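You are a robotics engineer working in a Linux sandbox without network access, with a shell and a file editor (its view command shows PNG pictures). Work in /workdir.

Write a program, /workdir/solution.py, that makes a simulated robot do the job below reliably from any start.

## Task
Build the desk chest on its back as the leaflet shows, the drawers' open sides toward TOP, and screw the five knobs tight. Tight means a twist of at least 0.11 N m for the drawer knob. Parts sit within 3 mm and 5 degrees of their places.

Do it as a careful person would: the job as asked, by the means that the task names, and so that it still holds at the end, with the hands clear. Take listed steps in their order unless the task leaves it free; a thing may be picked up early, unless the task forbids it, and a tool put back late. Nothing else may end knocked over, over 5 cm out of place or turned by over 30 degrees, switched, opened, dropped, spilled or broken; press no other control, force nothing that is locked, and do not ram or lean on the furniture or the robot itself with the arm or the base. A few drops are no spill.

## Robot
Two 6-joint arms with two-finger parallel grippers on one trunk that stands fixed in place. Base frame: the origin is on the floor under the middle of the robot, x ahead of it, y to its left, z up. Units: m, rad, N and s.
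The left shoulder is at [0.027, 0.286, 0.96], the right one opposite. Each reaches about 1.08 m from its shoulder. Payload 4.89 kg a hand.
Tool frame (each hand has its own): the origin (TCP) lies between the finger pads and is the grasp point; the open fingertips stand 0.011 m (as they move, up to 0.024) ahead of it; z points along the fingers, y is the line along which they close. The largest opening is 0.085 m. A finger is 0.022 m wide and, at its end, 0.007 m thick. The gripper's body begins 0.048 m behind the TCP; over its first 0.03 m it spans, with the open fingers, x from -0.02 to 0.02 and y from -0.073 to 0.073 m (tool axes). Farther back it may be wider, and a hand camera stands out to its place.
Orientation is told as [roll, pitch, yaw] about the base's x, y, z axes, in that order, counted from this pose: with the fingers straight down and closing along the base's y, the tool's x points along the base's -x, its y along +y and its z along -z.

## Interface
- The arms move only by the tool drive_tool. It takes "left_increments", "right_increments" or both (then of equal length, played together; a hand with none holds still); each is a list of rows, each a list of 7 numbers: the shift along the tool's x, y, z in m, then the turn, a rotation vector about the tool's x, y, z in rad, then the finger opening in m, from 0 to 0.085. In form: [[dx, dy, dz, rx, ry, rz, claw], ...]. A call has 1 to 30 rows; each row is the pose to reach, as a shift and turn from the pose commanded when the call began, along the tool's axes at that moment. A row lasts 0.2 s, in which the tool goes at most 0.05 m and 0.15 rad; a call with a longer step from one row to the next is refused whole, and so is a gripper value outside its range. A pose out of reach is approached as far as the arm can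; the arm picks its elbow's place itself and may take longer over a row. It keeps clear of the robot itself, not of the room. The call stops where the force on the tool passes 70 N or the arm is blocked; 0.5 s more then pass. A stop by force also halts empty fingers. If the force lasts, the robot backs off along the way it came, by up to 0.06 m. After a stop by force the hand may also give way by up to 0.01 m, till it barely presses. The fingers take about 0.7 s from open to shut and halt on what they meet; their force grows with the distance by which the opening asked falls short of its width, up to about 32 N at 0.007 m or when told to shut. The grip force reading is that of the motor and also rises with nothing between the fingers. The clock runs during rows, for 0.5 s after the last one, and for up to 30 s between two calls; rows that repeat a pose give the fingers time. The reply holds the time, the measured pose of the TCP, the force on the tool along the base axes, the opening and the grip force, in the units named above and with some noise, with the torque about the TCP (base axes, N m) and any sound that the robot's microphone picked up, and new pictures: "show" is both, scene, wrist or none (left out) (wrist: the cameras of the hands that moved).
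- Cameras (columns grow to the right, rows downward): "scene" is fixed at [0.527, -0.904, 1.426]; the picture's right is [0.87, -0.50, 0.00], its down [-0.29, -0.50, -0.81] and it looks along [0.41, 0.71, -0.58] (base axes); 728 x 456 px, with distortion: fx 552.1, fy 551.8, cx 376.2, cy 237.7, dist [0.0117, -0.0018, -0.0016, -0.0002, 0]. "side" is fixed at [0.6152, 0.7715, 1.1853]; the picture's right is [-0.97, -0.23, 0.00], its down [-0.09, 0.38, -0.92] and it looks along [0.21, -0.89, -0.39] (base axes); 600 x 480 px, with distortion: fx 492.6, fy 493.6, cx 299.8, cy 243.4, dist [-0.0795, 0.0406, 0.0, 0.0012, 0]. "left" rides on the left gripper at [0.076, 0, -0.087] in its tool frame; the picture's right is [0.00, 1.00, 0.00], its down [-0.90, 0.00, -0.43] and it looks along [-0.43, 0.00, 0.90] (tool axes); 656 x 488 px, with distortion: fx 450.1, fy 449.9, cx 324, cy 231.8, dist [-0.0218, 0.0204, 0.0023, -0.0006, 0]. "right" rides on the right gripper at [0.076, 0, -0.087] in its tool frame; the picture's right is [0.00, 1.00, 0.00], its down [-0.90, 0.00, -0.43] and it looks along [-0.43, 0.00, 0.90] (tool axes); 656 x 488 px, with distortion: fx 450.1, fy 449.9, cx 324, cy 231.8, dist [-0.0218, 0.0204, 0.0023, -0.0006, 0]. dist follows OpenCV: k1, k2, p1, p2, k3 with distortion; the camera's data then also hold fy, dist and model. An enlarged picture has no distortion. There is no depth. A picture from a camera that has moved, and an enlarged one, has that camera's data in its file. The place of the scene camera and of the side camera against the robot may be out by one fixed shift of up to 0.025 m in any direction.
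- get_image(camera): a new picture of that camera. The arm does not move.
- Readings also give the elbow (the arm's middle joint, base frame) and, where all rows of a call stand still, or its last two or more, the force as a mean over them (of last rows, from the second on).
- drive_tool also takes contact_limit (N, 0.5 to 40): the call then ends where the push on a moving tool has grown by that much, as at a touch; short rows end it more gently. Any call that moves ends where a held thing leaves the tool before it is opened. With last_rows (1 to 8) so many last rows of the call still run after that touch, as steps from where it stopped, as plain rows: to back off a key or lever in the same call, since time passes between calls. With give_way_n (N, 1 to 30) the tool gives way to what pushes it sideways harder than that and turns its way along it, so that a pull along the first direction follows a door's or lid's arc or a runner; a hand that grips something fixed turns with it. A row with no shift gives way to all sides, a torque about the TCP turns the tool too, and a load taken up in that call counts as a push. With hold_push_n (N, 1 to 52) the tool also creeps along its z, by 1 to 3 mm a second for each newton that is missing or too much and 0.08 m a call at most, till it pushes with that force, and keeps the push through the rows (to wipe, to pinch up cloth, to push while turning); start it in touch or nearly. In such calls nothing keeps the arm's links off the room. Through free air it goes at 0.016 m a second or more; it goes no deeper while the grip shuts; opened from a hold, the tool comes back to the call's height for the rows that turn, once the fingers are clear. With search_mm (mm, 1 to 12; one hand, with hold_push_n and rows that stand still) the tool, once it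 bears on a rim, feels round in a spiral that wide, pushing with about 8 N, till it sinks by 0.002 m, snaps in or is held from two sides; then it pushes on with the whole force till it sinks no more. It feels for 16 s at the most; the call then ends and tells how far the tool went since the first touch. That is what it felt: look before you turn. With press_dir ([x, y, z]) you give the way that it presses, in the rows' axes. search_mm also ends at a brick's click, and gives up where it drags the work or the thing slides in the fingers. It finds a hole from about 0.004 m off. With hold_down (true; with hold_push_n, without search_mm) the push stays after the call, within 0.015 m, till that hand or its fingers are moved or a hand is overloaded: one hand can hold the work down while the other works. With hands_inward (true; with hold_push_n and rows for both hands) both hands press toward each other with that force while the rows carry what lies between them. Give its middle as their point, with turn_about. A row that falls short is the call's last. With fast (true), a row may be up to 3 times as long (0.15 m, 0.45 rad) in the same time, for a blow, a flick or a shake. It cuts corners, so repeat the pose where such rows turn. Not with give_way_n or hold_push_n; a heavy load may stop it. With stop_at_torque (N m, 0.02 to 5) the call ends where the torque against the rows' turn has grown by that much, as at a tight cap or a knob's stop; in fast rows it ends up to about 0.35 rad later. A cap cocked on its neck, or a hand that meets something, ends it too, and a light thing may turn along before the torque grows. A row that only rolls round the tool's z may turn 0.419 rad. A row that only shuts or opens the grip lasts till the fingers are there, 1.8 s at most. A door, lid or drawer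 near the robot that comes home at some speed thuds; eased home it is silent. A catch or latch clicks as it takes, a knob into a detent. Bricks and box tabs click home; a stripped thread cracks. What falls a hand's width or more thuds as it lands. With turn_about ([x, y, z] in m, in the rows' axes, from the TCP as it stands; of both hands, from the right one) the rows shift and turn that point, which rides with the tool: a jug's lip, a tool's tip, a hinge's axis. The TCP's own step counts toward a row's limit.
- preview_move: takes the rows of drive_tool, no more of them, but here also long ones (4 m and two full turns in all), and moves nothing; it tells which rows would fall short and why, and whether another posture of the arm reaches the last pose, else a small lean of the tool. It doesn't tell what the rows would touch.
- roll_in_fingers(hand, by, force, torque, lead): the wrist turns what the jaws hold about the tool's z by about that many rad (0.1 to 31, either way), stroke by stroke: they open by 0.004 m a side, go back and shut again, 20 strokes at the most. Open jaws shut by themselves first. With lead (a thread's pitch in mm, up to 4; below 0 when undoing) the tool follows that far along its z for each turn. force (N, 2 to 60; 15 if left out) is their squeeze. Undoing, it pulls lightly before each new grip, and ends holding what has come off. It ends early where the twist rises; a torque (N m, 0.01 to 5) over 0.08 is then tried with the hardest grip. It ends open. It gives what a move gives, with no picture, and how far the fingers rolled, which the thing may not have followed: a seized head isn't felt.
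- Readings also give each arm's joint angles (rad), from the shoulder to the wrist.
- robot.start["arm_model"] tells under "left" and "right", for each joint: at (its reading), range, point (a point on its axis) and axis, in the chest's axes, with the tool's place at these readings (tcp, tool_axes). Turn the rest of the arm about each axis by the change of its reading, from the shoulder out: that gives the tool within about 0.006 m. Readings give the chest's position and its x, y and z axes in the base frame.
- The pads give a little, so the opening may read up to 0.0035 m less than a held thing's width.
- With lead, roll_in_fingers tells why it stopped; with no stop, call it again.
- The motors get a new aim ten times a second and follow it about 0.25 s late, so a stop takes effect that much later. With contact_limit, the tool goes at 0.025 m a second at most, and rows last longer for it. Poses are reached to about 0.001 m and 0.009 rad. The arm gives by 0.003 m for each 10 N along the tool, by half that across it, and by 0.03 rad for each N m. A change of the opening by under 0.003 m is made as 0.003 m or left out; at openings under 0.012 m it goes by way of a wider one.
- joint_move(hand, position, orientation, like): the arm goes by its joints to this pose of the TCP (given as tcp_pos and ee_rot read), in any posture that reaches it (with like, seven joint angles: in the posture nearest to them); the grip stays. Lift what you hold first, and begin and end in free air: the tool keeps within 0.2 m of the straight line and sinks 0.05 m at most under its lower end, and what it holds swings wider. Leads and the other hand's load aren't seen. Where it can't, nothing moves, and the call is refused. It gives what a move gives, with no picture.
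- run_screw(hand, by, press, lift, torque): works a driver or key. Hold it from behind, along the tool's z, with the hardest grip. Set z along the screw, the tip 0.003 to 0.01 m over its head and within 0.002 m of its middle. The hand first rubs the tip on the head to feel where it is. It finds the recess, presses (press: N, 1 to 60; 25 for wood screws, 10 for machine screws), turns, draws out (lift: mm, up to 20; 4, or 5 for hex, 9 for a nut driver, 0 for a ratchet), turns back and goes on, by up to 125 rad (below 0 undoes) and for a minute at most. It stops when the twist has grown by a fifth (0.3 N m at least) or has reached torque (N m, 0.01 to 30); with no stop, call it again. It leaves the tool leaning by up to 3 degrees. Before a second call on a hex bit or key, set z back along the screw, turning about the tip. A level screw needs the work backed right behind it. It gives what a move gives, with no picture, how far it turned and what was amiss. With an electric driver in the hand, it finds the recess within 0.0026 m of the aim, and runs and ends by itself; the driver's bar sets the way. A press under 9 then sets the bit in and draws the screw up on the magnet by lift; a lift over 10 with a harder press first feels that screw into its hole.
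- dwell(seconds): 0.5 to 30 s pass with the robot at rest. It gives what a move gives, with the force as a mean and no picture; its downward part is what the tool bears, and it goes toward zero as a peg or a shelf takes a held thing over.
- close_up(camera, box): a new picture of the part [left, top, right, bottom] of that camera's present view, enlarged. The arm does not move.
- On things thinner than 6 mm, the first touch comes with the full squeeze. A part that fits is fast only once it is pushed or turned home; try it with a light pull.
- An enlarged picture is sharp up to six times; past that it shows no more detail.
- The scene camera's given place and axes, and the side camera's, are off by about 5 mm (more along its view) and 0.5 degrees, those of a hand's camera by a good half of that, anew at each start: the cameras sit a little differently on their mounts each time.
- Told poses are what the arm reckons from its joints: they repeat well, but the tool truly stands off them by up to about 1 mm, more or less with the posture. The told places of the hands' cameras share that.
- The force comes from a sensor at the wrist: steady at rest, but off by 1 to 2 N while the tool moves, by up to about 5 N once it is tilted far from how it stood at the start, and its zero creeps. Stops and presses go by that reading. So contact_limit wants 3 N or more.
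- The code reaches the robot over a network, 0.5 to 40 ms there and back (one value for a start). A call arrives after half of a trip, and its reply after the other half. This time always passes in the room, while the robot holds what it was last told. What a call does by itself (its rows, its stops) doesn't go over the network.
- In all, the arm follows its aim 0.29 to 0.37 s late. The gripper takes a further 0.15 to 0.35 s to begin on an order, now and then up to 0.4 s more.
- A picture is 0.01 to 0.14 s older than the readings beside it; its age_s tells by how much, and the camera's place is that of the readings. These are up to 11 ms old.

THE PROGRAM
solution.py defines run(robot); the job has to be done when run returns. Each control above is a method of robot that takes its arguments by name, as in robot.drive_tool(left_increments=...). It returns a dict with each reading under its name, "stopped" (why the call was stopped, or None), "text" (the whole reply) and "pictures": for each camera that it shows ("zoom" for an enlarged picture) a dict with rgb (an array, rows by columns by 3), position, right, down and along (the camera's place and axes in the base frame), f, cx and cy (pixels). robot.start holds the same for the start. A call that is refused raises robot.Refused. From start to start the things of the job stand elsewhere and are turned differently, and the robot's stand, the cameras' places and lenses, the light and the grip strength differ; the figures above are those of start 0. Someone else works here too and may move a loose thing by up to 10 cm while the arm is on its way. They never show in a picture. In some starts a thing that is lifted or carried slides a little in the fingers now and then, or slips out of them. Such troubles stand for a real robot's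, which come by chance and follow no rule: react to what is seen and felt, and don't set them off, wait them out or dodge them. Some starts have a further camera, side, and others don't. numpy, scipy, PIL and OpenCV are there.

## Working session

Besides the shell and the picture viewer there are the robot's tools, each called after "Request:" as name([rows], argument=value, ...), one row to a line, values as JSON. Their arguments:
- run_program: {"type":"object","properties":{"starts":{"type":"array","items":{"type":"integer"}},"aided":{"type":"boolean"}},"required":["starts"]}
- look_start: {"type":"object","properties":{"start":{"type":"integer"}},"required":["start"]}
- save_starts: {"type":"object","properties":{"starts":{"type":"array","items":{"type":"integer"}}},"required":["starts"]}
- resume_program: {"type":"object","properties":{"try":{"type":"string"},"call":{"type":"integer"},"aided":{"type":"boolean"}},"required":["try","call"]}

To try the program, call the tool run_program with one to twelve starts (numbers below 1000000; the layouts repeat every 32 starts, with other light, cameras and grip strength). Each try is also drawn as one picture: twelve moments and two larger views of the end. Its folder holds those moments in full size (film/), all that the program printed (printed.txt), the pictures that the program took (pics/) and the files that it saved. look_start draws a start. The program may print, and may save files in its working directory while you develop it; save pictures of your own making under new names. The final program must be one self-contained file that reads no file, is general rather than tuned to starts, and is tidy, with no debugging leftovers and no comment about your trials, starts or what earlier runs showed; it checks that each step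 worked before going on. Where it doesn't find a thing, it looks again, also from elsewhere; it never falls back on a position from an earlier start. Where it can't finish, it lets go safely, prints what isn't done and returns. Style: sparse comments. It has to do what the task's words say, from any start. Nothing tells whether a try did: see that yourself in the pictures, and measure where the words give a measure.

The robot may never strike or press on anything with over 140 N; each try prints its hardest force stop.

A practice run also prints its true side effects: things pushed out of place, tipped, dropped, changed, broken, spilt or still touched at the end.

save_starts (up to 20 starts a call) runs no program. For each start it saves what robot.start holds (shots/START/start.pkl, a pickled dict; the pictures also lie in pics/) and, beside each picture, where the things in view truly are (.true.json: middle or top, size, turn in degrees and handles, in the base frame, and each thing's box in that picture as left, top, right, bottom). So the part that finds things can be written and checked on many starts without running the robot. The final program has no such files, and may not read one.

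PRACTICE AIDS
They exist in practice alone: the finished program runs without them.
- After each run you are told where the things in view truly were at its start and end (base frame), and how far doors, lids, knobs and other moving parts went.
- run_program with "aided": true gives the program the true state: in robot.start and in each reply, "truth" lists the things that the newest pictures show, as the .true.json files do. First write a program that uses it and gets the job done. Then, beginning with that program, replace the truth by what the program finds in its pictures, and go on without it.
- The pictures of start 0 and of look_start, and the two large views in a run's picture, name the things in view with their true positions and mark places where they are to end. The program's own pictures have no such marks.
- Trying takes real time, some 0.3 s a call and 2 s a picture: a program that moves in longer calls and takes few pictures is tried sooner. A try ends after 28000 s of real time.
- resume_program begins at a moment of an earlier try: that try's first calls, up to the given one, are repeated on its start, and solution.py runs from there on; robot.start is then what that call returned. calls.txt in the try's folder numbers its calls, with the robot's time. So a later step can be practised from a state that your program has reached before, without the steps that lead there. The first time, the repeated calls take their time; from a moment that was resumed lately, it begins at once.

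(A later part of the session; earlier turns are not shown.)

```bash
cd /workdir && ls && wc -l src/*.py && cat b.sh && cat src/a_base.py
```

```text
an.py
b.sh
ba.py
ba2.py
core0.py
exp.py
mont.py
pics
reach.py
runs
shots
solution.py
src
start0
tl.py
tmp
  401 src/a_base.py
  105 src/b_station.py
  109 src/c_loose.py
  192 src/d_carcass.py
   41 src/dev.py
  178 src/e_drawers.py
  123 src/f_knobs.py
   58 src/g_job.py
   21 src/x1.py
   26 src/x2.py
   67 src/x3.py
 1321 total
#!/bin/bash
# b.sh [experiment] : builds solution.py with debug hooks
cd /workdir; cat src/?_*.py src/dev.py ${1:+src/$1.py} > solution.py; python3 -m pyflakes solution.py 2>/dev/null | grep -v "redefinition\|imported but" ; python3 -c "import ast;ast.parse(open('solution.py').read())"
"""Builds the desk chest on its back: carcass, drawers, knobs.

All work is planned in the frame of the station: origin on the bench under the middle of the back
panel's grooves, x from TOP toward the feet, z up. Each arm measures that frame for itself.
"""
import itertools
import math
from collections import namedtuple

import cv2
import numpy as np
from scipy.ndimage import gaussian_filter1d
from scipy.optimize import least_squares
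from scipy.spatial.transform import Rotation

PI = math.pi
DOWN = np.diag([-1.0, 1.0, -1.0])
OPEN = 0.085
CRUISE = 0.2  # height of the tool at which it and its load clear all that is on the bench
LEAFLET = 0.1  # the tool crosses the bench no farther back than this
inv = np.linalg.inv
norm = np.linalg.norm


class Trouble(Exception):
    """A step did not work."""


class Dropped(Trouble):
    """The load has left the fingers."""


# ---------------------------------------------------------------- geometry

def frame(position=(0, 0, 0), turn=(0, 0, 0)):
    T = np.eye(4)
    T[:3, :3] = Rotation.from_rotvec(turn).as_matrix()
    T[:3, 3] = position
    return T


def upright(position, yaw=0.0):
    return frame(position, (0, 0, yaw))


def tool(position, yaw=0.0, pitch=0.0, roll=0.0):
    """A pose of the tool. Pitch tilts it about the closing line; below 0 the camera goes down."""
    T = frame(position)
    T[:3, :3] = Rotation.from_euler("xyz", [roll, pitch, yaw]).as_matrix() @ DOWN
    return T


def tool_angles(T):
    return Rotation.from_matrix(T[:3, :3] @ DOWN).as_euler("xyz")[::-1]


def turn_of(T):
    return Rotation.from_matrix(T[:3, :3]).as_rotvec()


def shifted(T, x=0.0, y=0.0, z=0.0):
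    return frame((x, y, z)) @ T


def turned(T, turn, about):
    return frame(about, turn) @ frame(-np.asarray(about)) @ T


def carry(T, points):
    return np.asarray(points, float) @ T[:3, :3].T + T[:3, 3]


def wrap(angle):
    return (angle + PI) % (2 * PI) - PI


def fingertip(gap):
    """How far the fingertips stand ahead of the TCP."""
    return 0.024 - 0.013 * (gap / OPEN) ** 2


def hand_spheres(gap):
    """Rows of x, y, z, radius in the tool frame."""
    tip, half = fingertip(gap), gap / 2
    finger = [(x, half + 0.004, tip - back, 0.0045) for x in (-0.007, 0.007) for back in (0.004, 0.013, 0.022)]
    finger += [(0, half + 0.010, tip - 0.040, 0.014), (0, half + 0.016, tip - 0.060, 0.017), (0, 0.05, -0.075, 0.023)]
    body = [(0, 0, -0.075, 0.03), (0, 0, -0.115, 0.044), (0, 0, -0.175, 0.048), (-0.042, 0, -0.12, 0.025),
            (0.082, 0, -0.098, 0.026)]
    return np.array(finger + [(x, -y, z, r) for x, y, z, r in finger] + body)


Box = namedtuple("Box", "pose half")
BENCH_TOP = Box(frame((0, 0, -1)), np.ones(3))


def blocks(boxes, eye, points):
    """Whether any of the boxes stands between the eye and one of the points."""
    path = np.reshape(points, (-1, 1, 3)) + np.linspace(0.03, 0.7, 40)[:, None] * (eye - np.reshape(points, (-1, 1, 3)))
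    return any(np.all(abs(carry(inv(box.pose), path)) < box.half, -1).any() for box in boxes)


def clearance(spheres, boxes):
    poses, halves = (np.array(field) for field in zip(*boxes))
    beyond = abs((spheres[:, :3] - poses[:, None, :3, 3]) @ poses[:, :3, :3]) - halves[:, None]
    return np.min(norm(np.maximum(beyond, 0), axis=-1) - spheres[:, 3])


# ---------------------------------------------------------------- pictures

class View:
    """A picture with its camera's pose in the station frame."""

    def __init__(self, picture, arm):
        self.rgb = picture["rgb"].astype(np.float32)
        self.focal = np.array([picture["f"], picture.get("fy", picture["f"])])
        self.middle = np.array([picture["cx"], picture["cy"]])
        self.lens = picture.get("dist")
        self.told = frame(picture["position"])
        axes = np.stack([picture["right"], picture["down"], picture["along"]], 1)
        self.told[:3, :3] = Rotation.from_matrix(axes).as_matrix()
        self.pose = inv(arm.station) @ self.told @ arm.mount
        self.fingers = hand_spheres(arm.gap)[:18]
        self.fingers[:, :3] = carry(arm.pose, self.fingers[:, :3])

    def project(self, points, pose=None):
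        pose = self.pose if pose is None else pose
        local = (np.asarray(points, float) - pose[:3, 3]) @ pose[:3, :3]
        depth = np.maximum(local[..., 2], 1e-3)
        x, y = np.clip(local[..., 0] / depth, -2, 2), np.clip(local[..., 1] / depth, -2, 2)
        if self.lens is not None:
            k1, k2, p1, p2, k3 = self.lens
            r = np.minimum(x * x + y * y, 1.2)
            scale = 1 + r * (k1 + r * (k2 + r * k3))
            x, y = (x * scale + 2 * p1 * x * y + p2 * (r + 2 * x * x),
                    y * scale + 2 * p2 * x * y + p1 * (r + 2 * y * y))
        return np.stack([x, y], -1) * self.focal + self.middle

    def shows(self, points, border=2):
        pixels = self.project(points)
        return np.all((pixels >= border) & (pixels < np.array(self.rgb.shape[1::-1]) - border), -1)

    def sees(self, points, margin=0.004):
        """Which points are in the picture and not behind the hand's own fingers."""
        rays = points - self.pose[:3, 3]
        lengths = norm(rays, axis=-1)
        seen = self.shows(points)
        for *centre, radius in self.fingers:
            centre = centre - self.pose[:3, 3]
            along = rays @ centre / lengths
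            seen &= (centre @ centre - along ** 2 > (radius + margin) ** 2) | (along > lengths + radius)
        return seen

    def colours(self, points):
        """Colours at a grid of points."""
        pixels = self.project(points).astype(np.float32)
        return cv2.remap(self.rgb, pixels[..., 0], pixels[..., 1], cv2.INTER_LINEAR, borderMode=cv2.BORDER_REPLICATE)


def level_grid(centre, reach, step):
    """Points on a level plane; the rows go along x, the columns along y."""
    x, y = (np.arange(-round(r / step), round(r / step) + 1) * step for r in np.broadcast_to(reach, 2))
    return np.stack(np.meshgrid(x, y, [0.0], indexing="ij"), -1)[:, :, 0] + centre


def redness(rgb):
    return (rgb[..., 0] - rgb[..., 1]) / (rgb[..., 0] + rgb[..., 1] + 10)


def yellowness(rgb):
    return (rgb[..., 1] - rgb[..., 2]) / (rgb[..., 1] + rgb[..., 2] + 10)


def brownness(rgb):
    return redness(rgb) - 0.6 * yellowness(rgb)


def camera_pose(target, distance, heading, dip):
    """The pose of the tool from which its camera looks at the target."""
    along = np.array([math.cos(heading) * math.cos(dip), math.sin(heading) * math.cos(dip), -math.sin(dip)])
    return tool(target - along * distance, heading, dip + 0.444 - PI / 2) @ frame((-0.076, 0, 0.087))


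def polygon_edges(corners, z, lid=1, piece=0.008):
    """Pieces of a level, anticlockwise outline: start, end and the normals of the two faces that meet there."""
    edges = []
    corners = np.c_[corners, [z] * len(corners)]
    for a, b in zip(corners, np.roll(corners, -1, 0)):
        out = np.cross(b - a, (0, 0, 1)) / norm(b - a)
        points = np.linspace(a, b, max(1, round(norm(b - a) / piece)) + 1)
        edges += [(p, q, out, (0, 0, lid)) for p, q in zip(points, points[1:])]
    return np.array(edges)


def rectangle(length, width):
    return np.array([(-1, -1), (1, -1), (1, 1), (-1, 1)]) * (length / 2, width / 2)


def circle(radius):
    angles = np.arange(20) * PI / 10
    return np.c_[np.cos(angles), np.sin(angles)] * radius * 1.008


def edge_profiles(view, edges, T, moves, reach, blur):
    """For each visible piece: the edge strength across it, and its shift in pixels for each unit of the moves."""
    ends, faces = carry(T, edges[:, :2]), edges[:, 2:] @ T[:3, :3].T
    middles = ends.mean(1)
    sight = view.pose[:3, 3] - middles
    facing = np.einsum("nkj,nj->nk", faces, sight).max(1) > 0.05 * norm(sight, axis=1)
    pixels = view.project(ends)
    along = pixels[:, 1] - pixels[:, 0]
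    keep = facing & view.sees(ends).all(1) & (norm(along, axis=1) > 1.5)
    if not keep.any():
        return np.zeros((0, 4 * reach + 1)), np.zeros((0, len(moves)))
    pixels, along, middles = pixels[keep], along[keep], edges[keep, :2].mean(1)
    across = along[:, ::-1] * (1, -1) / norm(along, axis=1)[:, None]
    offsets = np.arange(-2 * reach, 2 * reach + 1) / 2
    samples = (pixels[:, None, None, 0] + np.linspace(0.1, 0.9, 7)[:, None] * along[:, None, None]
               + offsets[:, None, None] * across[:, None, None]).reshape(len(pixels), -1, 2).astype(np.float32)
    rgb = cv2.remap(view.rgb, samples[..., 0], samples[..., 1], cv2.INTER_LINEAR, borderMode=cv2.BORDER_REPLICATE)
    slope = gaussian_filter1d(np.log(rgb.reshape(len(pixels), -1, 7, 3).mean(2) + 25), 2 * blur, axis=1, order=1)
    grey = slope.mean(-1, keepdims=True)
    strength = np.hypot(grey[..., 0], 1.5 * norm(slope - grey, axis=-1)) * 5 * math.hypot(blur, 1)
    shifts = [np.sum((view.project(carry(T @ frame(m[:3] * 0.01, m[3:] * 0.01), middles))
                      - view.project(carry(T, middles))) * across, 1) * 100 for m in moves]
    return strength / (strength + 0.3), np.stack(shifts, 1)


def fit_outline(views, edges, T, spans):
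    """Moves the pose T, within the spans (x, y, z and the turns, in its own axes), onto the edges in the pictures.

    Gives the pose and the share of the visible pieces that lie on a clear edge.
    """
    moves = np.diag(spans)[np.nonzero(spans)]
    steps = np.array(list(itertools.product(np.linspace(-1, 1, 17 if len(moves) < 4 else 11), repeat=len(moves))))
    for scale in (1, 0.3, 0.1, 0.05):
        reach = 3 + int(max(norm(view.project(carry(T @ frame(*(sign * scale * moves.sum(0)).reshape(2, 3)), edges[:, 0]))
                                 - view.project(carry(T, edges[:, 0])), axis=1).max() for view in views for sign in (-1, 1)))
        reach = min(reach, 60)
        found = [edge_profiles(view, edges, T, moves * scale, reach + 4, max(0.7, reach / 14)) for view in views]
        strength, shifts = (np.concatenate(part) for part in zip(*found))
        if len(strength) < 6:
            return T, 0.0
        places = np.arange(strength.shape[1]) / 2 - reach - 4
        scores = sum(np.interp(steps @ shift, places, profile) for profile, shift in zip(strength, shifts))
        T = T @ frame(*(steps[scores.argmax()] @ moves * scale).reshape(2, 3))
    near, peak = strength[:, abs(places) <= 1].max(1), strength[:, abs(places) <= 3].max(1)
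    return T, np.mean((near > 0.22) & (near > 0.95 * peak))


# ---------------------------------------------------------------- arms

class Arm:
    def __init__(self, robot, name):
        self.robot, self.name = robot, name
        self.side = 1 if name == "left" else -1
        self.shoulder = np.array([0.06, 0.42 * self.side, 0.96])
        self.station = frame((0.85, 0, 0.74))
        self.mount = np.eye(4)
        self.claw = OPEN
        self.read(robot.start)
        self.aim = self.told

    def read(self, reply):
        self.reply = reply
        self.told = tool(reply[self.name + "_tcp_pos"], *reply[self.name + "_ee_rot"][::-1])
        self.force = self.station[:3, :3].T @ reply[self.name + "_force"]
        self.moment = self.station[:3, :3].T @ reply[self.name + "_moment"]
        self.gap = reply[self.name + "_opening"]

    @property
    def pose(self):
        return inv(self.station) @ self.told

    @property
    def goal(self):
        return inv(self.station) @ self.aim

    @property
    def base(self):
        return carry(inv(self.station), self.shoulder)

    def heading(self, point):
        return math.atan2(point[1] - self.base[1], point[0] - self.base[0])

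    def posture(self, T):
        """The reach to spare, the last joint's angle and the places of the wrist's three joints."""
        T = self.station @ T
        z = T[:3, 2]
        wrist = T[:3, 3] - 0.242 * z - self.shoulder
        azimuth = math.atan2(wrist[1], wrist[0]) + self.side * math.asin(0.134 / max(math.hypot(*wrist[:2]), 0.2))
        across = np.array([-math.sin(azimuth), math.cos(azimuth), 0])
        link = np.array([-z[2] * across[1], z[2] * across[0], z[0] * across[1] - z[1] * across[0]])
        link /= norm(link)
        joints = np.array([wrist, wrist - 0.1 * link, wrist - 0.1 * link + self.side * 0.134 * across])
        spin = math.atan2(-T[:3, 1] @ link, -T[:3, 0] @ link)
        return 0.817 - norm(joints[2]), spin, joints + self.shoulder

    def reaches(self, *poses, spare=0.006):
        return all(spare <= left < 0.55 and abs(spin) < 2.9 for left, spin, _ in map(self.posture, poses))

    def room(self, T, gap, boxes):
        """The least distance of hand and wrist from the bench and the boxes."""
        spheres = hand_spheres(gap)
        spheres[:, :3] = carry(T, spheres[:, :3])
        wrist = np.c_[carry(inv(self.station), self.posture(T)[2]), [0.062] * 3]
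        return clearance(np.r_[spheres, wrist], [BENCH_TOP, *boxes])

    def line(self, start, end, step=0.04, swing=0.13):
        """Poses along a straight line; the yaw goes the way that the wrist can."""
        ends = []
        for T in (start, end):
            yaw, pitch, roll = tool_angles(T)
            middle = self.heading(T[:3, 3]) + self.posture(T)[1]
            ends.append(np.r_[T[:3, 3], middle + wrap(yaw - middle), pitch, roll])
        change = ends[1] - ends[0]
        count = max(1, math.ceil(max(norm(change[:3]) / step, (norm(change[3:5]) + abs(change[5])) / swing)))
        return [tool(p[:3], *p[3:]) for p in np.linspace(*ends, count + 1)[1:]]

    def drive(self, poses, claw=None, **options):
        """Runs through the poses. Tells whether a touch ended the move."""
        self.claw = self.claw if claw is None else claw
        for first in range(0, len(poses), 30):
            steps = [inv(self.goal) @ T for T in poses[first:first + 30]]
            rows = np.round([[*T[:3, 3], *turn_of(T), self.claw] for T in steps], 4)
            self.read(self.robot.drive_tool(**{self.name + "_increments": rows.tolist()}, **options))
            self.aim = self.aim @ frame(rows[-1, :3], rows[-1, 3:6])
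            if self.reply["stopped"]:
                self.aim = self.told
                if "contact_limit" in options or "stop_at_torque" in options:
                    return True
                raise Trouble(f"the {self.name} arm stopped: {self.reply['stopped']}")
        return False

    def move(self, *poses, step=0.04, swing=0.13, hold=0, **options):
        path = [self.goal]
        for T in poses:
            path += self.line(path[-1], T, step, swing)
        return self.drive(path[1:] + path[-1:] * hold, **options)

    def grip(self, claw):
        self.drive([self.goal], claw=claw)

    def rest(self, rows=4):
        """Stands still, for steady readings."""
        self.drive([self.goal] * rows)

    def settle(self, T, lever=0.05):
        """Moves to T and takes out what the joints fall short of it."""
        self.move(T)
        for attempt in range(5):
            miss = inv(T) @ self.pose
            if math.hypot(norm(miss[:3, 3]), lever * norm(turn_of(miss))) < 0.0008 + 0.0001 * attempt:
                break
            self.aim = self.told
            self.move(T)

    def route(self, start, end, height):
        """Waypoints that go up to the height, across and down, nearer the base where the reach needs it."""
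        def overhead(T, pull):
            heading = self.heading(T[:3, 3])
            return shifted(T, -pull * math.cos(heading), -pull * math.sin(heading), max(0, height - T[2, 3]))

        up, down = (next((overhead(T, pull) for pull in (0, 0.01, 0.02, 0.04) if self.reaches(overhead(T, pull), spare=0.004)),
                         overhead(T, 0.06)) for T in (start, end))
        for pull in (0, 0.1, 0.2, 0.3):
            points = [up] + [overhead(T, max(pull, T[0, 3] - LEAFLET)) for T in (up, down)] + [down, end]
            path = [T for a, b in zip([start] + points, points) for T in self.line(a, b)]
            if self.reaches(*path, spare=min(0.003, self.posture(start)[0] - 0.001)):
                return [b for a, b in zip([start] + points, points) if not np.allclose(a, b)] or [end]
        return None

    def travel(self, end, height=CRUISE, **options):
        points = self.route(self.goal, end, height)
        if points is None:
            raise Trouble(f"the {self.name} arm has no way to {np.round(end[:3, 3], 3)}")
        self.move(*points, **options)
        self.aim = self.aim @ frame(*(0.3 * v for v in self.lag()))

    def lag(self):
        T = inv(self.aim) @ self.told
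        return T[:3, 3], turn_of(T)

    def park(self):
        spot = carry(inv(self.station), self.shoulder + (0.45, 0.05 * self.side, 0.08))
        self.travel(tool(spot, self.heading(spot)))

    def look(self):
        return View(self.robot.get_image(camera=self.name)["pictures"][self.name], self)

    def look_at(self, target, distance, heading=None, dip=1.2):
        """Takes a picture from about the wanted direction, or from the nearest one in reach."""
        target = np.asarray(target, float)
        heading = self.heading(target) if heading is None else heading
        tries = itertools.product((0, 0.3, -0.3, 0.6, -0.6, 1, -1), (0, -0.15, -0.3, -0.45), (0, 0.05, 0.1, 0.2))
        for swing, drop, extra in sorted(tries, key=lambda t: abs(t[0]) - 2 * t[1] + 4 * t[2]):
            T = camera_pose(target, distance + extra, heading + swing, dip + drop)
            if T[2, 3] > 0.15 and self.reaches(T, spare=0.015) and self.room(T, self.claw, []) > 0.13:
                if self.route(self.goal, T, 0.17):
                    self.travel(T, 0.17, hold=2)
                    return self.look()
        raise Trouble(f"the {self.name} camera cannot see {np.round(target, 3)}")
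```

```bash
cd /workdir && cat src/b_station.py src/c_loose.py
```

```text
# ---------------------------------------------------------------- the station

PANEL_TOP = 0.010
SCREWS = np.array([(-0.0048 + a * 0.028, b * 0.1506, 0.0096) for a in (-1, 1) for b in (-1, 1)]
                  + [(0.0028 + a * 0.1041, b * 0.038, 0.0096) for a in (-1, 1) for b in (-1, 1)]
                  + [(-0.0148, 0.197, 0.0185), (-0.0148, 0.443, 0.0185), (-0.1928, 0.197, 0.0185)])


def spot_station(view):
    """Where the back panel lies between its red stops, with the rack to its left; a pose and a score."""
    step = 0.003
    grid = level_grid((0, 0, PANEL_TOP), (0.45, 0.6), step)
    seen = view.shows(grid)
    rgb = view.colours(grid)
    picture = np.dstack([np.clip(redness(rgb), -0.1, 0.3) * 3, np.log(rgb[..., 0] + 20) * 0.5]).astype(np.float32)
    picture[~seen] = np.median(picture[seen], 0)
    best = (0, None)
    for yaw in np.arange(-0.4, 0.41, 0.025):
        x, y, _ = np.moveaxis(carry(upright((0, 0, 0), -yaw), level_grid((0, 0, 0), (0.14, 0.21), step)), -1, 0)
        model = np.zeros(x.shape + (2,), np.float32)
        model[(abs(x - 0.0028) < 0.114) & (abs(y) < 0.048)] = (1, 0.15)
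        model[(abs(x + 0.0048) < 0.038) & (abs(y) < 0.16)] = (1, 0.15)
        model[(abs(x - 0.0028) < 0.0935) & (abs(y) < 0.14)] = (0.35, 0.45)
        model[(x < 0.145) & (y > 0.185)] = (1, 0)
        scores = cv2.matchTemplate(picture, model, cv2.TM_CCOEFF_NORMED)
        i, j = np.unravel_index(scores.argmax(), scores.shape)
        if scores[i, j] > best[0]:
            best = scores[i, j], upright((*grid[i + x.shape[0] // 2, j + x.shape[1] // 2, :2], 0), yaw)
    return best


def find_screw(view, place, within):
    """The pixel of a grey screw head on red near the place, if one shows."""
    if not view.shows(place, 12):
        return None
    step = 0.00025
    grid = level_grid(place, within + 0.006, step)
    red = redness(view.colours(grid))
    radius = norm(level_grid((0, 0, 0), 0.006, step), axis=-1)
    ring, head = (radius > 0.004) & (radius < 0.0058), radius < 0.0032
    scores = cv2.filter2D(red, -1, (ring / ring.sum() - head / head.sum()).astype(np.float32))
    scores[norm(grid - place, axis=-1) > within] = 0
    if scores.max() < 0.1:
        return None
    centre = grid[np.unravel_index(scores.argmax(), scores.shape)]
    for _ in range(4):
        radius = norm(grid - centre, axis=-1)
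        around = red[(radius > 0.0045) & (radius < 0.006)]
        contrast = np.median(around) - np.median(red[radius < 0.0025])
        if around.std() >= 0.25 * contrast:
            return None
        weights = np.clip(((np.median(around) - red) / contrast - 0.25) * 2, 0, 1) * (radius < 0.005)
        centre = np.tensordot(weights, grid, 2) / weights.sum()
    return view.project(centre)


def fit_frames(arm, views, within):
    """Fits the station's pose and the camera's seat on the hand to the screws. Gives the count of good ones."""
    sightings = []
    for view in views:
        view.pose = inv(arm.station) @ view.told @ arm.mount
        found = [(screw, find_screw(view, screw, within)) for screw in SCREWS]
        found = [pair for pair in found if pair[1] is not None]
        if found:
            sightings.append((view, *map(np.array, zip(*found))))
    if not sightings:
        return 0
    start = np.r_[arm.mount[:3, 3], turn_of(arm.mount), arm.station[:3, 3], turn_of(arm.station)]
    usual = np.r_[np.zeros(6), start[6:9], 0, 0, start[11]]
    spread = np.array([0.004] * 3 + [0.006] * 3 + [0.03, 0.03, 0.01, 0.002, 0.002, 0.05])

    def misses(p):
        mount, back = frame(p[:3], p[3:6]), inv(frame(p[6:9], p[9:]))
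        errors = [view.project(screws, back @ view.told @ mount) - pixels for view, screws, pixels in sightings]
        return np.r_[np.concatenate(errors).ravel(), 0.5 * (p - usual) / spread]

    fit = least_squares(misses, start, x_scale=0.001, loss="soft_l1", f_scale=0.5)
    arm.mount, arm.station = frame(fit.x[:3], fit.x[3:6]), frame(fit.x[6:9], fit.x[9:])
    return int(np.sum(norm(fit.fun[:-12].reshape(-1, 2), axis=1) < 1))


def locate_station(arm):
    """Finds the station, then measures it and the hand's camera from many sides."""
    for y in (0, 0.15, -0.15, 0.3, -0.3):
        spot = carry(inv(arm.station), (0.85, y, 0.74))
        view = arm.look_at(spot, 0.6, 0, 1.15)
        score, found = spot_station(view)
        if score > 0.5:
            arm.station = arm.station @ found
            break
    else:
        raise Trouble("the back panel is not to be seen")
    views, good = [], 0
    middle = np.array([-0.02, 0.04 + 0.06 * arm.side, PANEL_TOP])
    sides = [(0, 1.1, 0.36), (0.6, 0.85, 0.42), (1.2, 1.25, 0.3), (0.5, 1.5, 0.28), (-0.1, 0.8, 0.36),
             (-0.5, 1.45, 0.4), (-1.2, 1.2, 0.3), (-0.7, 0.9, 0.34)]
    for rounds in range(2):
        for swing, dip, distance in sides:
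            views.append(arm.look_at(middle, distance + 0.04 * rounds, arm.heading(middle) + swing, dip))
            good = fit_frames(arm, views, 0.015 if good < 10 else 0.008)
        if fit_frames(arm, views, 0.004) >= 28:
            return
    raise Trouble("the screws of the jig are not to be seen")


# ---------------------------------------------------------------- finding drawers and knobs

DRAWER_TOP, DRAWER_DEPTH, SMALL, WIDE = 0.085, 0.050, 0.070, 0.110
KNOB_EDGES = np.concatenate([polygon_edges(circle(0.0079), 0.0233), polygon_edges(circle(0.0115), 0.0192),
                             polygon_edges(circle(0.0115), 0.011, -1)])


class Drawer(namedtuple("Drawer", "length pose")):
    """The pose is the middle of the front, with x along it."""

    @property
    def box(self):
        return Box(shifted(self.pose, z=-0.038), np.array([self.length / 2, DRAWER_DEPTH / 2, 0.047]))


def drawer_edges(length):
    outline = rectangle(length, DRAWER_DEPTH)
    return np.concatenate([polygon_edges(outline, 0), polygon_edges(outline, -0.0097, -1)])


def knob_box(T):
    return Box(shifted(T, z=0.0115), np.full(3, 0.0115))


def merged(views, grid, feature):
    """The mean of a feature over the views, at points of a level plane, and where any view saw it."""
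    seen = [view.sees(grid) for view in views]
    total = sum(feature(view.colours(grid)) * mask for view, mask in zip(views, seen))
    return (total / np.maximum(sum(seen), 1)).astype(np.float32), sum(seen) > 0


def peaks(scores, grid, least, apart):
    scores = scores.copy()
    while scores.max() > least:
        at = np.unravel_index(scores.argmax(), scores.shape)
        yield at
        scores[norm(grid - grid[at], axis=-1) < apart] = least


def find_drawers(views, centre, reach):
    """The drawers that stand on the bench, by their brown fronts."""
    step = 0.002
    grid = level_grid((*centre[:2], DRAWER_TOP - 0.002), reach, step)
    brown, seen = merged(views, grid, lambda rgb: np.clip(brownness(rgb) / 0.08, -0.2, 1))
    kinds = list(itertools.product((SMALL, WIDE), np.arange(0, PI, PI / 36)))
    scores = []
    for length, yaw in kinds:
        x, y, _ = abs(np.moveaxis(carry(upright((0, 0, 0), -yaw), level_grid((0, 0, 0), 0.075, step)), -1, 0))
        beyond = np.maximum(x - length / 2, y - DRAWER_DEPTH / 2)
        rim, ends, flanks = (beyond > -0.010) & (beyond < -0.001), x > length / 2, y > DRAWER_DEPTH / 2
        ring = (beyond > 0.003) & (beyond < 0.011)
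        parts = [(0.5, beyond < 0), (0.5, rim), (-0.5, ring & ends), (-0.5, ring & flanks)]
        scores.append(cv2.filter2D(brown, -1, sum(weight * mask / mask.sum() for weight, mask in parts)))
    drawers = []
    for at in peaks(np.max(scores, 0) * seen, grid, 0.3, 0.05):
        length, yaw = kinds[np.argmax([score[at] for score in scores])]
        start = upright((*grid[at][:2], DRAWER_TOP), yaw)
        T, share = fit_outline(views, drawer_edges(length), start, (0.005, 0.005, 0, 0, 0, 0.12))
        if share > 0.6 and stud_shows(views, T) > 0.04:
            drawers.append(Drawer(length, T))
    return drawers


def stud_shows(views, T):
    """How much greyer the middle of a drawer's front is than the wood round it."""
    contrasts = []
    for view in views:
        grid = carry(T, level_grid((0, 0, 0.004), 0.014, 0.001))
        if view.sees(grid).all():
            red, radius = redness(view.colours(grid)), norm(grid - grid[14, 14], axis=-1)
            contrasts.append(np.median(red[radius > 0.01]) - red[radius < 0.0025].mean())
    return np.median(contrasts) if contrasts else 0.0


def open_side_votes(view, drawer, boxes):
    """1 if the view shows that the drawer is open toward its -y, -1 if toward its +y, else 0."""
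    eye = carry(inv(drawer.pose), view.pose[:3, 3])
    side, half = np.sign(eye[1]), drawer.length / 2
    middle, under = np.linspace(-1, 1, 15) * (half - 0.012), np.linspace(-0.022, -0.014, 5)
    patches = [(middle, under), (middle, (-0.004, -0.005, -0.006)),
               ((half - 0.002, half - 0.003), under), ((0.002 - half, 0.003 - half), under)]
    grids = [carry(drawer.pose, np.stack(np.meshgrid(x, side * DRAWER_DEPTH / 2, z), -1)[0]) for x, z in patches]
    if abs(eye[1]) < 0.3 * norm(eye) or not all(view.sees(grid).all() for grid in grids):
        return 0
    if blocks(boxes, view.pose[:3, 3], grids[0][::2, ::4]):
        return 0
    inside, front, *rims = (math.log(np.median(view.colours(grid)[..., 1]) + 5) for grid in grids)
    if inside - min(rims) < -0.3 and inside - front < 0.75:
        return -side
    return side if inside - min(rims) > -0.12 and inside - front > 0.8 else 0


def find_knobs(views, centre, reach):
    """Poses of the brass knobs that stand on the bench."""
    step = 0.0015
    grid = level_grid((*centre[:2], 0.017), reach, step)
    brass, seen = merged(views, grid, lambda rgb: np.clip(np.maximum((yellowness(rgb) - 0.12) / 0.25,
                                                                     (rgb[..., 1] - 235) / 15), 0, 1))
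    radius = norm(level_grid((0, 0, 0), 0.024, step), axis=-1)
    head, ring = radius < 0.011, (radius > 0.015) & (radius < 0.023)
    scores = cv2.filter2D(brass, -1, head / head.sum() - ring / ring.sum())
    knobs = []
    for at in peaks(scores * seen, grid, 0.3, 0.022):
        T, share = fit_outline(views, KNOB_EDGES, upright((*grid[at][:2], 0)), (0.004, 0.004, 0, 0, 0, 0))
        if share > 0.55 and scores[at] > 0.45:
            knobs.append(T)
    return knobs
```

```bash
cd /workdir && cat src/d_carcass.py src/e_drawers.py
```

```text
# ---------------------------------------------------------------- the carcass

RIM = 0.095  # top of the finished carcass
Kind = namedtuple("Kind", "length width height yaw rack_top guide grip offsets")
Part = namedtuple("Part", "name kind rack place")
SIDE = Kind(0.165, 0.014, 0.090, 0, 0.094, 0.005, -0.005, (0, -0.02, -0.04))
BOARD = Kind(0.245, 0.012, 0.085, PI / 2, 0.089, 0.085, 0, (0, 0.025, -0.025, 0.05, -0.05, 0.07, -0.07, 0.09, -0.09))
DIVIDER = Kind(0.056, 0.010, 0.085, 0, 0.089, 0.085, 0.007, (0,))
FOOT = Kind(0.020, 0.028, 0.085, 0, 0.089, 0.085, -0.001, (0,))
PARTS = [
    Part("right side", SIDE, (-0.1095, 0.365), (0, -0.1235)),
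    Part("left side", SIDE, (-0.1095, 0.420), (0, 0.1235)),
    Part("floor", BOARD, (0.011, 0.320), (0.0575, 0)),
    Part("top", BOARD, (0.061, 0.320), (-0.0685, 0)),
    Part("shelf", BOARD, (0.111, 0.320), (-0.0055, 0)),
    Part("right divider", DIVIDER, (-0.064, 0.206), (-0.037, -0.0405)),
    Part("left divider", DIVIDER, (-0.064, 0.258), (-0.037, 0.0405)),
    Part("lower divider", DIVIDER, (-0.064, 0.310), (0.026, 0)),
    Part("right foot", FOOT, (-0.159, 0.225), (0.0865, -0.1235)),
    Part("left foot", FOOT, (-0.159, 0.295), (0.0865, 0.1235)),
]
NUDGES = np.array([(0, 0), (1.5, 0), (-1.5, 0), (0, 1.5), (0, -1.5), (1.5, 1.5), (-1.5, -1.5), (1.5, -1.5), (-1.5, 1.5),
                   (3, 0), (-3, 0), (0, 3), (0, -3)]) / 1000
Grip = namedtuple("Grip", "cost arm hold lean")  # hold: the tool's pose in the frame of the thing


def racked(part):
    return upright((*part.rack, part.kind.rack_top), part.kind.yaw)


def seated(part):
    return upright((*part.place, RIM), part.kind.yaw)


def part_box(part, T):
    kind = part.kind
    return Box(shifted(T, z=-kind.height / 2), np.array([kind.length, kind.width, kind.height]) / 2)


def leaning(T, lean):
    """The tool's pose on a part in the rack that is tipped toward the robot, to be within reach."""
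    return shifted(turned(T, (0, -lean, 0), T[:3, 3]), x=-0.04 * lean)


def way_out(part, T, lean):
    """Out of the slot and up; a board first comes nearer, where the rack is empty by then."""
    pull = min(0.06, part.rack[0] + 0.015) if part.kind is BOARD else 0
    return [shifted(T, -0.005 * lean, 0, 0.018), shifted(T, -pull, 0, 0.025), shifted(T, -pull, 0, CRUISE - T[2, 3])]


def aligned(hold, planned):
    """The hold once the pads have centred and squared what is between them."""
    square = upright((0, 0, 0), tool_angles(planned)[0])
    hold = inv(square) @ hold
    return square @ tool((hold[0, 3], 0, hold[2, 3]), 0, tool_angles(hold)[1])


def close_on(arm, T, opening, width, above=0.035):
    """Comes down onto a thing with open fingers and grips it."""
    if norm(arm.pose[:2, 3] - T[:2, 3]) > 0.02 or arm.claw != opening:
        arm.travel(shifted(T, z=above), claw=opening)
    else:
        arm.move(shifted(T, z=min(above, arm.goal[2, 3] - T[2, 3])))
    if arm.move(T, step=0.005, contact_limit=10):
        arm.move(shifted(T, z=above))
        raise Trouble("the fingers met something on their way down")
    taken = arm.pose
    arm.grip(0)
    if not -0.004 < arm.gap - width < 0.003:
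        arm.grip(opening)
        arm.move(shifted(T, z=above))
        raise Trouble("the fingers did not close on the thing")
    return taken


def enter(arm, seat, guide, lever):
    """Brings the load into the mouth of its guides; tells whether it went in."""
    arm.settle(shifted(seat, z=guide + 0.004), lever)
    arm.rest()
    force, moment = arm.force, arm.moment
    for depth in (0.002, 0.004, 0.007):
        target = shifted(seat, z=max(guide - depth, -0.001))
        arm.move(target, step=0.002, hold=3)
        twist = abs((arm.moment - moment) @ seat[:3, 1])
        if twist > 0.25 or arm.force[2] - force[2] > 12:
            break
        if arm.pose[2, 3] - seat[2, 3] < guide - 0.003 and twist < 0.2:
            return True
    arm.move(shifted(seat, z=guide + 0.005), step=0.004)
    return False


def slide(arm, seat, press):
    """Pushes the load down its guides, yielding to them sideways. Gives the height left."""
    for limit in (10, 14, 18):
        drift = arm.pose[:3, 3] - arm.goal[:3, 3]
        seat = shifted(seat, *drift[:2] * (abs(drift[:2]) > 0.0007))
        arm.move(shifted(seat, z=-press), step=0.005, contact_limit=limit)
        left = arm.pose[2, 3] - seat[2, 3]
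        if left < 0.0015:
            break
        arm.move(shifted(seat, z=left + 0.001))
    return left


class Carcass:
    def __init__(self, bench):
        self.bench = bench

    def grips(self, part):
        """The ways to take the part from the rack and the ways to put it in, best first."""
        kind, takes, puts = part.kind, [], []
        boxes = self.bench.boxes(part)
        for arm, flip, pitch, offset in itertools.product(self.bench.arms, (0, PI), np.arange(-8, 11) / 10, kind.offsets):
            hold = tool((offset, 0, kind.grip + max(0, abs(pitch) - 0.6) * 0.018), flip, pitch)
            cost = pitch ** 2 + 2 * max(0, -pitch - 0.6, pitch - 0.8) + 150 * offset ** 2

            def spare(*poses):
                if arm.reaches(*poses) and arm.room(poses[0], kind.width + 0.02, boxes) > 0.001:
                    return min(arm.posture(T)[0] for T in poses)

            put, take = seated(part) @ hold, racked(part) @ hold
            reach = spare(put, shifted(put, z=CRUISE - put[2, 3]))
            if reach:
                puts.append(Grip(cost + 0.004 / reach, arm, hold, 0))
            for lean in (0, 0.05, 0.1, 0.13, 0.16, 0.19, 0.22) if kind is BOARD else (0,):
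                reach = spare(leaning(take, lean), *way_out(part, leaning(take, lean), lean))
                if reach:
                    takes.append(Grip(cost + 0.004 / reach + 20 * lean, arm, hold, lean))
                    break
        return takes, puts

    def plan(self, part):
        """One grip to take and one to put; if they differ, the part changes hands on its way."""
        takes, puts = self.grips(part)
        middle = self.meeting(part)
        pairs = sorted(itertools.product(takes, puts), key=lambda pair: pair[0].cost + pair[1].cost
                       + 2 * (pair[0].arm is not pair[1].arm))
        for take, put in pairs:
            if take.arm is put.arm:
                if take.hold is put.hold:
                    return take, put
            elif part.kind is BOARD and abs(take.hold[0, 3] - put.hold[0, 3]) > 0.07:
                hands = [hand_spheres(0.035) for _ in range(2)]
                for hand, grip in zip(hands, (take, put)):
                    hand[:, :3] = carry(grip.hold, hand[:, :3])
                gaps = norm(hands[0][:, None, :3] - hands[1][:, :3], axis=-1) - hands[0][:, None, 3] - hands[1][:, 3]
                if gaps.min() > 0.04 and all(grip.arm.reaches(middle @ grip.hold) and grip.hold[0, 2] * grip.arm.side < -0.3
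                                             for grip in (take, put)):
                    return take, put
        raise Trouble(f"the {part.name} is out of reach")

    def meeting(self, part):
        between = np.mean([arm.base for arm in self.bench.arms], 0)
        return upright((between[0] + 0.68, between[1], CRUISE + 0.01), part.kind.yaw)

    def fit(self, part):
        take, put = self.plan(part)
        kind, arm = part.kind, take.arm
        opening = kind.width + 0.02
        self.bench.clear_for(arm)
        start = leaning(racked(part) @ take.hold, take.lean)
        hold = aligned(take.hold @ inv(start) @ close_on(arm, start, opening, kind.width), take.hold)
        first, *rest = way_out(part, start, take.lean)
        if arm.move(first, step=0.005, contact_limit=35):
            raise Trouble(f"the {part.name} sticks in the rack")
        arm.move(*rest)
        if put.arm is not arm:
            arm.travel(self.meeting(part) @ hold)
            arm.settle(arm.goal, 0.12)
            held = arm.pose @ inv(hold)
            hold = aligned(inv(held) @ close_on(put.arm, held @ put.hold, opening, kind.width), put.hold)
            arm.grip(opening)
            arm.move(shifted(arm.goal, z=0.04))
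            arm = put.arm
            self.bench.clear_for(arm)
        seat = seated(part) @ hold
        arm.travel(shifted(seat, z=kind.guide + 0.015))
        self.bench.over(part, arm, hold)
        for x, y in NUDGES:
            if enter(arm, shifted(seat, x, y), kind.guide, kind.length / 2):
                break
        else:
            raise Trouble(f"the {part.name} does not go in")
        left = slide(arm, shifted(seat, x, y), 0.004)
        arm.move(shifted(arm.goal, z=0.002))
        arm.grip(opening)
        arm.move(shifted(arm.goal, z=0.04))
        self.bench.parts[part] = seated(part)
        self.bench.done(part, arm, (x, y), left)


# ---------------------------------------------------------------- the drawers

CELLS = [Drawer(length, upright((x, y, RIM), -PI / 2)) for length, x, y in (
    (WIDE, 0.026, 0.061), (WIDE, 0.026, -0.061), (SMALL, -0.037, 0.081), (SMALL, -0.037, 0), (SMALL, -0.037, -0.081))]
BITE = 0.016  # how far the fingertips reach down a drawer's sides
Hold = namedtuple("Hold", "cost pose width opening")


def lowest_corner(pitch, gap):
    """Where the lowest corner of the pads lies from the TCP of a tool that is pitched so."""
    return carry(tool((0, 0, 0), 0, pitch), (-0.011 * np.sign(pitch), 0, fingertip(gap)))


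def body_holds(length):
    spans = [(0, DRAWER_DEPTH, 0.074), (PI, DRAWER_DEPTH, 0.074)]
    if length == SMALL:
        spans += [(PI / 2, SMALL, OPEN), (-PI / 2, SMALL, OPEN)]
    for (yaw, width, opening), pitch in itertools.product(spans, np.arange(-6, 10) / 10):
        corner = lowest_corner(pitch, width)
        for offset in (0, 0.02, -0.02) if length == WIDE else (0,):
            pose = upright((0, 0, 0), yaw) @ tool((offset - corner[0] * abs(pitch), 0, -BITE - corner[2]), 0, pitch)
            yield Hold(pitch ** 2 + 15 * abs(offset) + 0.2 * (width == SMALL), pose, width, opening)


def stud_holds():
    for yaw, pitch in itertools.product(np.arange(0, 2 * PI, PI / 18), np.arange(4, 12) / 10):
        for signed in (pitch, -pitch):
            ahead = -np.sign(signed) * 0.0025 * (1 / math.tan(pitch) - math.tan(pitch))
            pose = tool((-ahead, 0, 0.001) - lowest_corner(signed, 0.006), 0, signed)
            yield Hold(2 + pitch ** 2 + 0.2 * (signed < 0), upright((0, 0, 0), yaw) @ pose, 0.006, 0.024)


def strain(arm, T, gap, boxes, lift=True):
    """What it costs the arm to work at T for want of reach and room; None if it cannot."""
    poses = [T, shifted(T, z=CRUISE - T[2, 3])] if lift else [T]
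    if not arm.reaches(*poses):
        return None
    room = arm.room(T, gap, boxes)
    if room < 0.002:
        return None
    return 0.004 / min(arm.posture(pose)[0] for pose in poses) + 0.002 / room


class Drawers:
    def __init__(self, bench):
        self.bench = bench

    def ways_in(self, length):
        """Every arm, hold and free cell with which a drawer of that length can be put in, and the cost."""
        boxes, ways = self.bench.boxes(), []
        free = [cell for cell in CELLS if cell.length == length and not self.bench.is_filled(cell)]
        for (rank, cell), arm, hold in itertools.product(enumerate(free), self.bench.arms, body_holds(length)):
            cost = strain(arm, shifted(cell.pose @ hold.pose, z=BITE + 0.012), hold.width + 0.008, boxes)
            if cost is not None:
                ways.append((cost + hold.cost + 0.3 * rank, arm, hold, cell))
        return sorted(ways, key=lambda way: way[0])

    def best_way_in(self, drawer, ways, boxes):
        best = None
        for cost, arm, hold, cell in ways:
            if best and cost > best[0]:
                break
            extra = strain(arm, drawer.pose @ hold.pose, hold.opening, boxes)
            if extra is not None and (not best or cost + extra < best[0]):
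                best = cost + extra, arm, hold, cell
        return best

    def best_detour(self, drawer, ways, boxes):
        """An arm, a hold and a free spot on the bench from which the drawer can go in."""
        takes = [(cost + hold.cost, arm, hold) for arm in self.bench.arms for hold in (*body_holds(drawer.length), *stud_holds())
                 if (cost := strain(arm, drawer.pose @ hold.pose, hold.opening, boxes)) is not None]
        spots = []
        for x, y in itertools.product(np.arange(-0.19, 0.03, 0.03), np.arange(-0.5, 0.12, 0.04)):
            room = clearance(np.array([(x, y, z, 0) for z in (0.02, 0.08)]), boxes)
            if room > drawer.length / 2 + 0.03:
                spots.append((0.02 / (room - drawer.length / 2) + 0.5 * norm((x, y) - drawer.pose[:2, 3]), x, y))
        places = []
        for (cost, x, y), yaw in itertools.product(sorted(spots)[:25], np.arange(0, 2 * PI, PI / 4)):
            place = Drawer(drawer.length, upright((x, y, DRAWER_TOP), yaw))
            way = self.best_way_in(place, ways[:40], boxes)
            if way:
                places.append((cost + way[0], place))
        for _, arm, hold in sorted(takes, key=lambda take: take[0])[:30]:
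            for _, place in sorted(places, key=lambda pair: pair[0]):
                cost = strain(arm, place.pose @ hold.pose, hold.opening, boxes)
                if cost is not None and cost < 0.4:
                    return arm, hold, place
        return None

    def study(self, drawer):
        """The drawer from close by, its open side toward its -y; None if it is no longer there."""
        bench, views, votes = self.bench, [], 0
        arm = bench.nearer(drawer.pose[:3, 3])
        boxes = bench.boxes(drawer)
        ahead = arm.heading(drawer.pose[:3, 3])
        across = ahead + wrap(2 * (turn_of(drawer.pose)[2] + PI / 2 - ahead)) / 2
        first = np.clip(across - ahead, -0.9, 0.9)
        for swing, dip in ((first, 0.9), (first - math.copysign(1.0, first), 1.1), (first, 0.7), (1.2, 0.8), (-1.2, 0.8)):
            views.append(arm.look_at(shifted(drawer.pose, z=-0.01)[:3, 3], 0.26, ahead + swing, dip))
            if len(views) < 2:
                continue
            found = [new for new in find_drawers(views[-2:], drawer.pose[:3, 3], 0.09)
                     if new.length == drawer.length and norm(new.pose[:3, 3] - drawer.pose[:3, 3]) < 0.02]
            if not found:
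                return None
            votes = sum(open_side_votes(view, found[0], boxes) for view in views + bench.views_of(drawer))
            if abs(votes) >= 2:
                return Drawer(drawer.length, found[0].pose @ upright((0, 0, 0), 0 if votes > 0 else PI))
        raise Trouble("the open side of a drawer is not to be seen")

    def take(self, arm, drawer, hold):
        """Grips the drawer after a last look; gives the tool's pose in the drawer's frame."""
        self.bench.clear_for(arm)
        arm.travel(shifted(drawer.pose @ hold.pose, z=0.04), claw=hold.opening, hold=2)
        pose, share = fit_outline([arm.look()], drawer_edges(drawer.length), drawer.pose, (0.004, 0.004, 0, 0, 0, 0.06))
        self.bench.note('take', share, pose, drawer.pose)
        if share < 0.4:
            raise Trouble("the drawer is no longer where it was")
        if hold.width < DRAWER_DEPTH:
            arm.move(shifted(pose @ hold.pose, z=0.012))
            arm.rest()
            arm.move(shifted(pose @ hold.pose, z=-0.006), step=0.002, contact_limit=4)
            pose[2, 3] += np.clip(arm.pose[2, 3] + 0.0016 - (pose @ hold.pose)[2, 3], -0.003, 0.003)
            arm.move(shifted(pose @ hold.pose, z=0.003))
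        taken = inv(pose) @ close_on(arm, pose @ hold.pose, hold.opening, hold.width)
        arm.move(shifted(arm.goal, z=0.02), step=0.005)
        return aligned(taken, hold.pose)

    def move_aside(self, drawer, arm, hold, place):
        held = self.take(arm, drawer, hold)
        down = place.pose @ held
        arm.travel(shifted(down, z=0.03))
        self.bench.held_note(arm, drawer, held)
        arm.move(shifted(down, z=-0.006), step=0.004, contact_limit=4)
        arm.move(shifted(down, z=arm.pose[2, 3] - down[2, 3]))
        arm.grip(hold.opening)
        arm.move(shifted(arm.goal, z=0.04))

    def put_in(self, drawer, arm, hold, cell):
        held = self.take(arm, drawer, hold)
        seat = cell.pose @ held
        arm.travel(shifted(seat, z=DRAWER_TOP + 0.015))
        self.bench.held_note(arm, drawer, held)
        for x, y in NUDGES:
            if enter(arm, shifted(seat, x, y), DRAWER_TOP, drawer.length / 2):
                break
        else:
            raise Trouble("a drawer does not go in")
        left = slide(arm, shifted(seat, x, y, BITE + 0.003), 0)
        arm.grip(hold.width + 0.008)
        arm.move(shifted(arm.goal, z=0.04))
        self.bench.filled.append(cell)
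        self.bench.drawer_done(arm, cell, (x, y), left)

    def fit_next(self):
        bench = self.bench
        ways = {length: self.ways_in(length) for length in {drawer.length for drawer in bench.drawers}}
        order = sorted(bench.drawers, key=lambda drawer: norm(drawer.pose[:2, 3] - bench.right.base[:2]))
        for rough in order:
            drawer = self.study(rough)
            if drawer is None:
                raise Trouble("a drawer is no longer where it was")
            boxes = bench.boxes(rough)
            way = self.best_way_in(drawer, ways[drawer.length], boxes)
            bench.note('way', drawer, way)
            if way and way[0] < 2.5:
                self.put_in(drawer, *way[1:])
                bench.drawers = [other for other in bench.drawers if other is not rough]
                return
            detour = self.best_detour(drawer, ways[drawer.length], boxes)
            bench.note('detour', detour)
            if detour:
                self.move_aside(drawer, *detour)
                bench.drawers = [detour[2] if other is rough else other for other in bench.drawers]
                return
        raise Trouble("no drawer can be taken")
```

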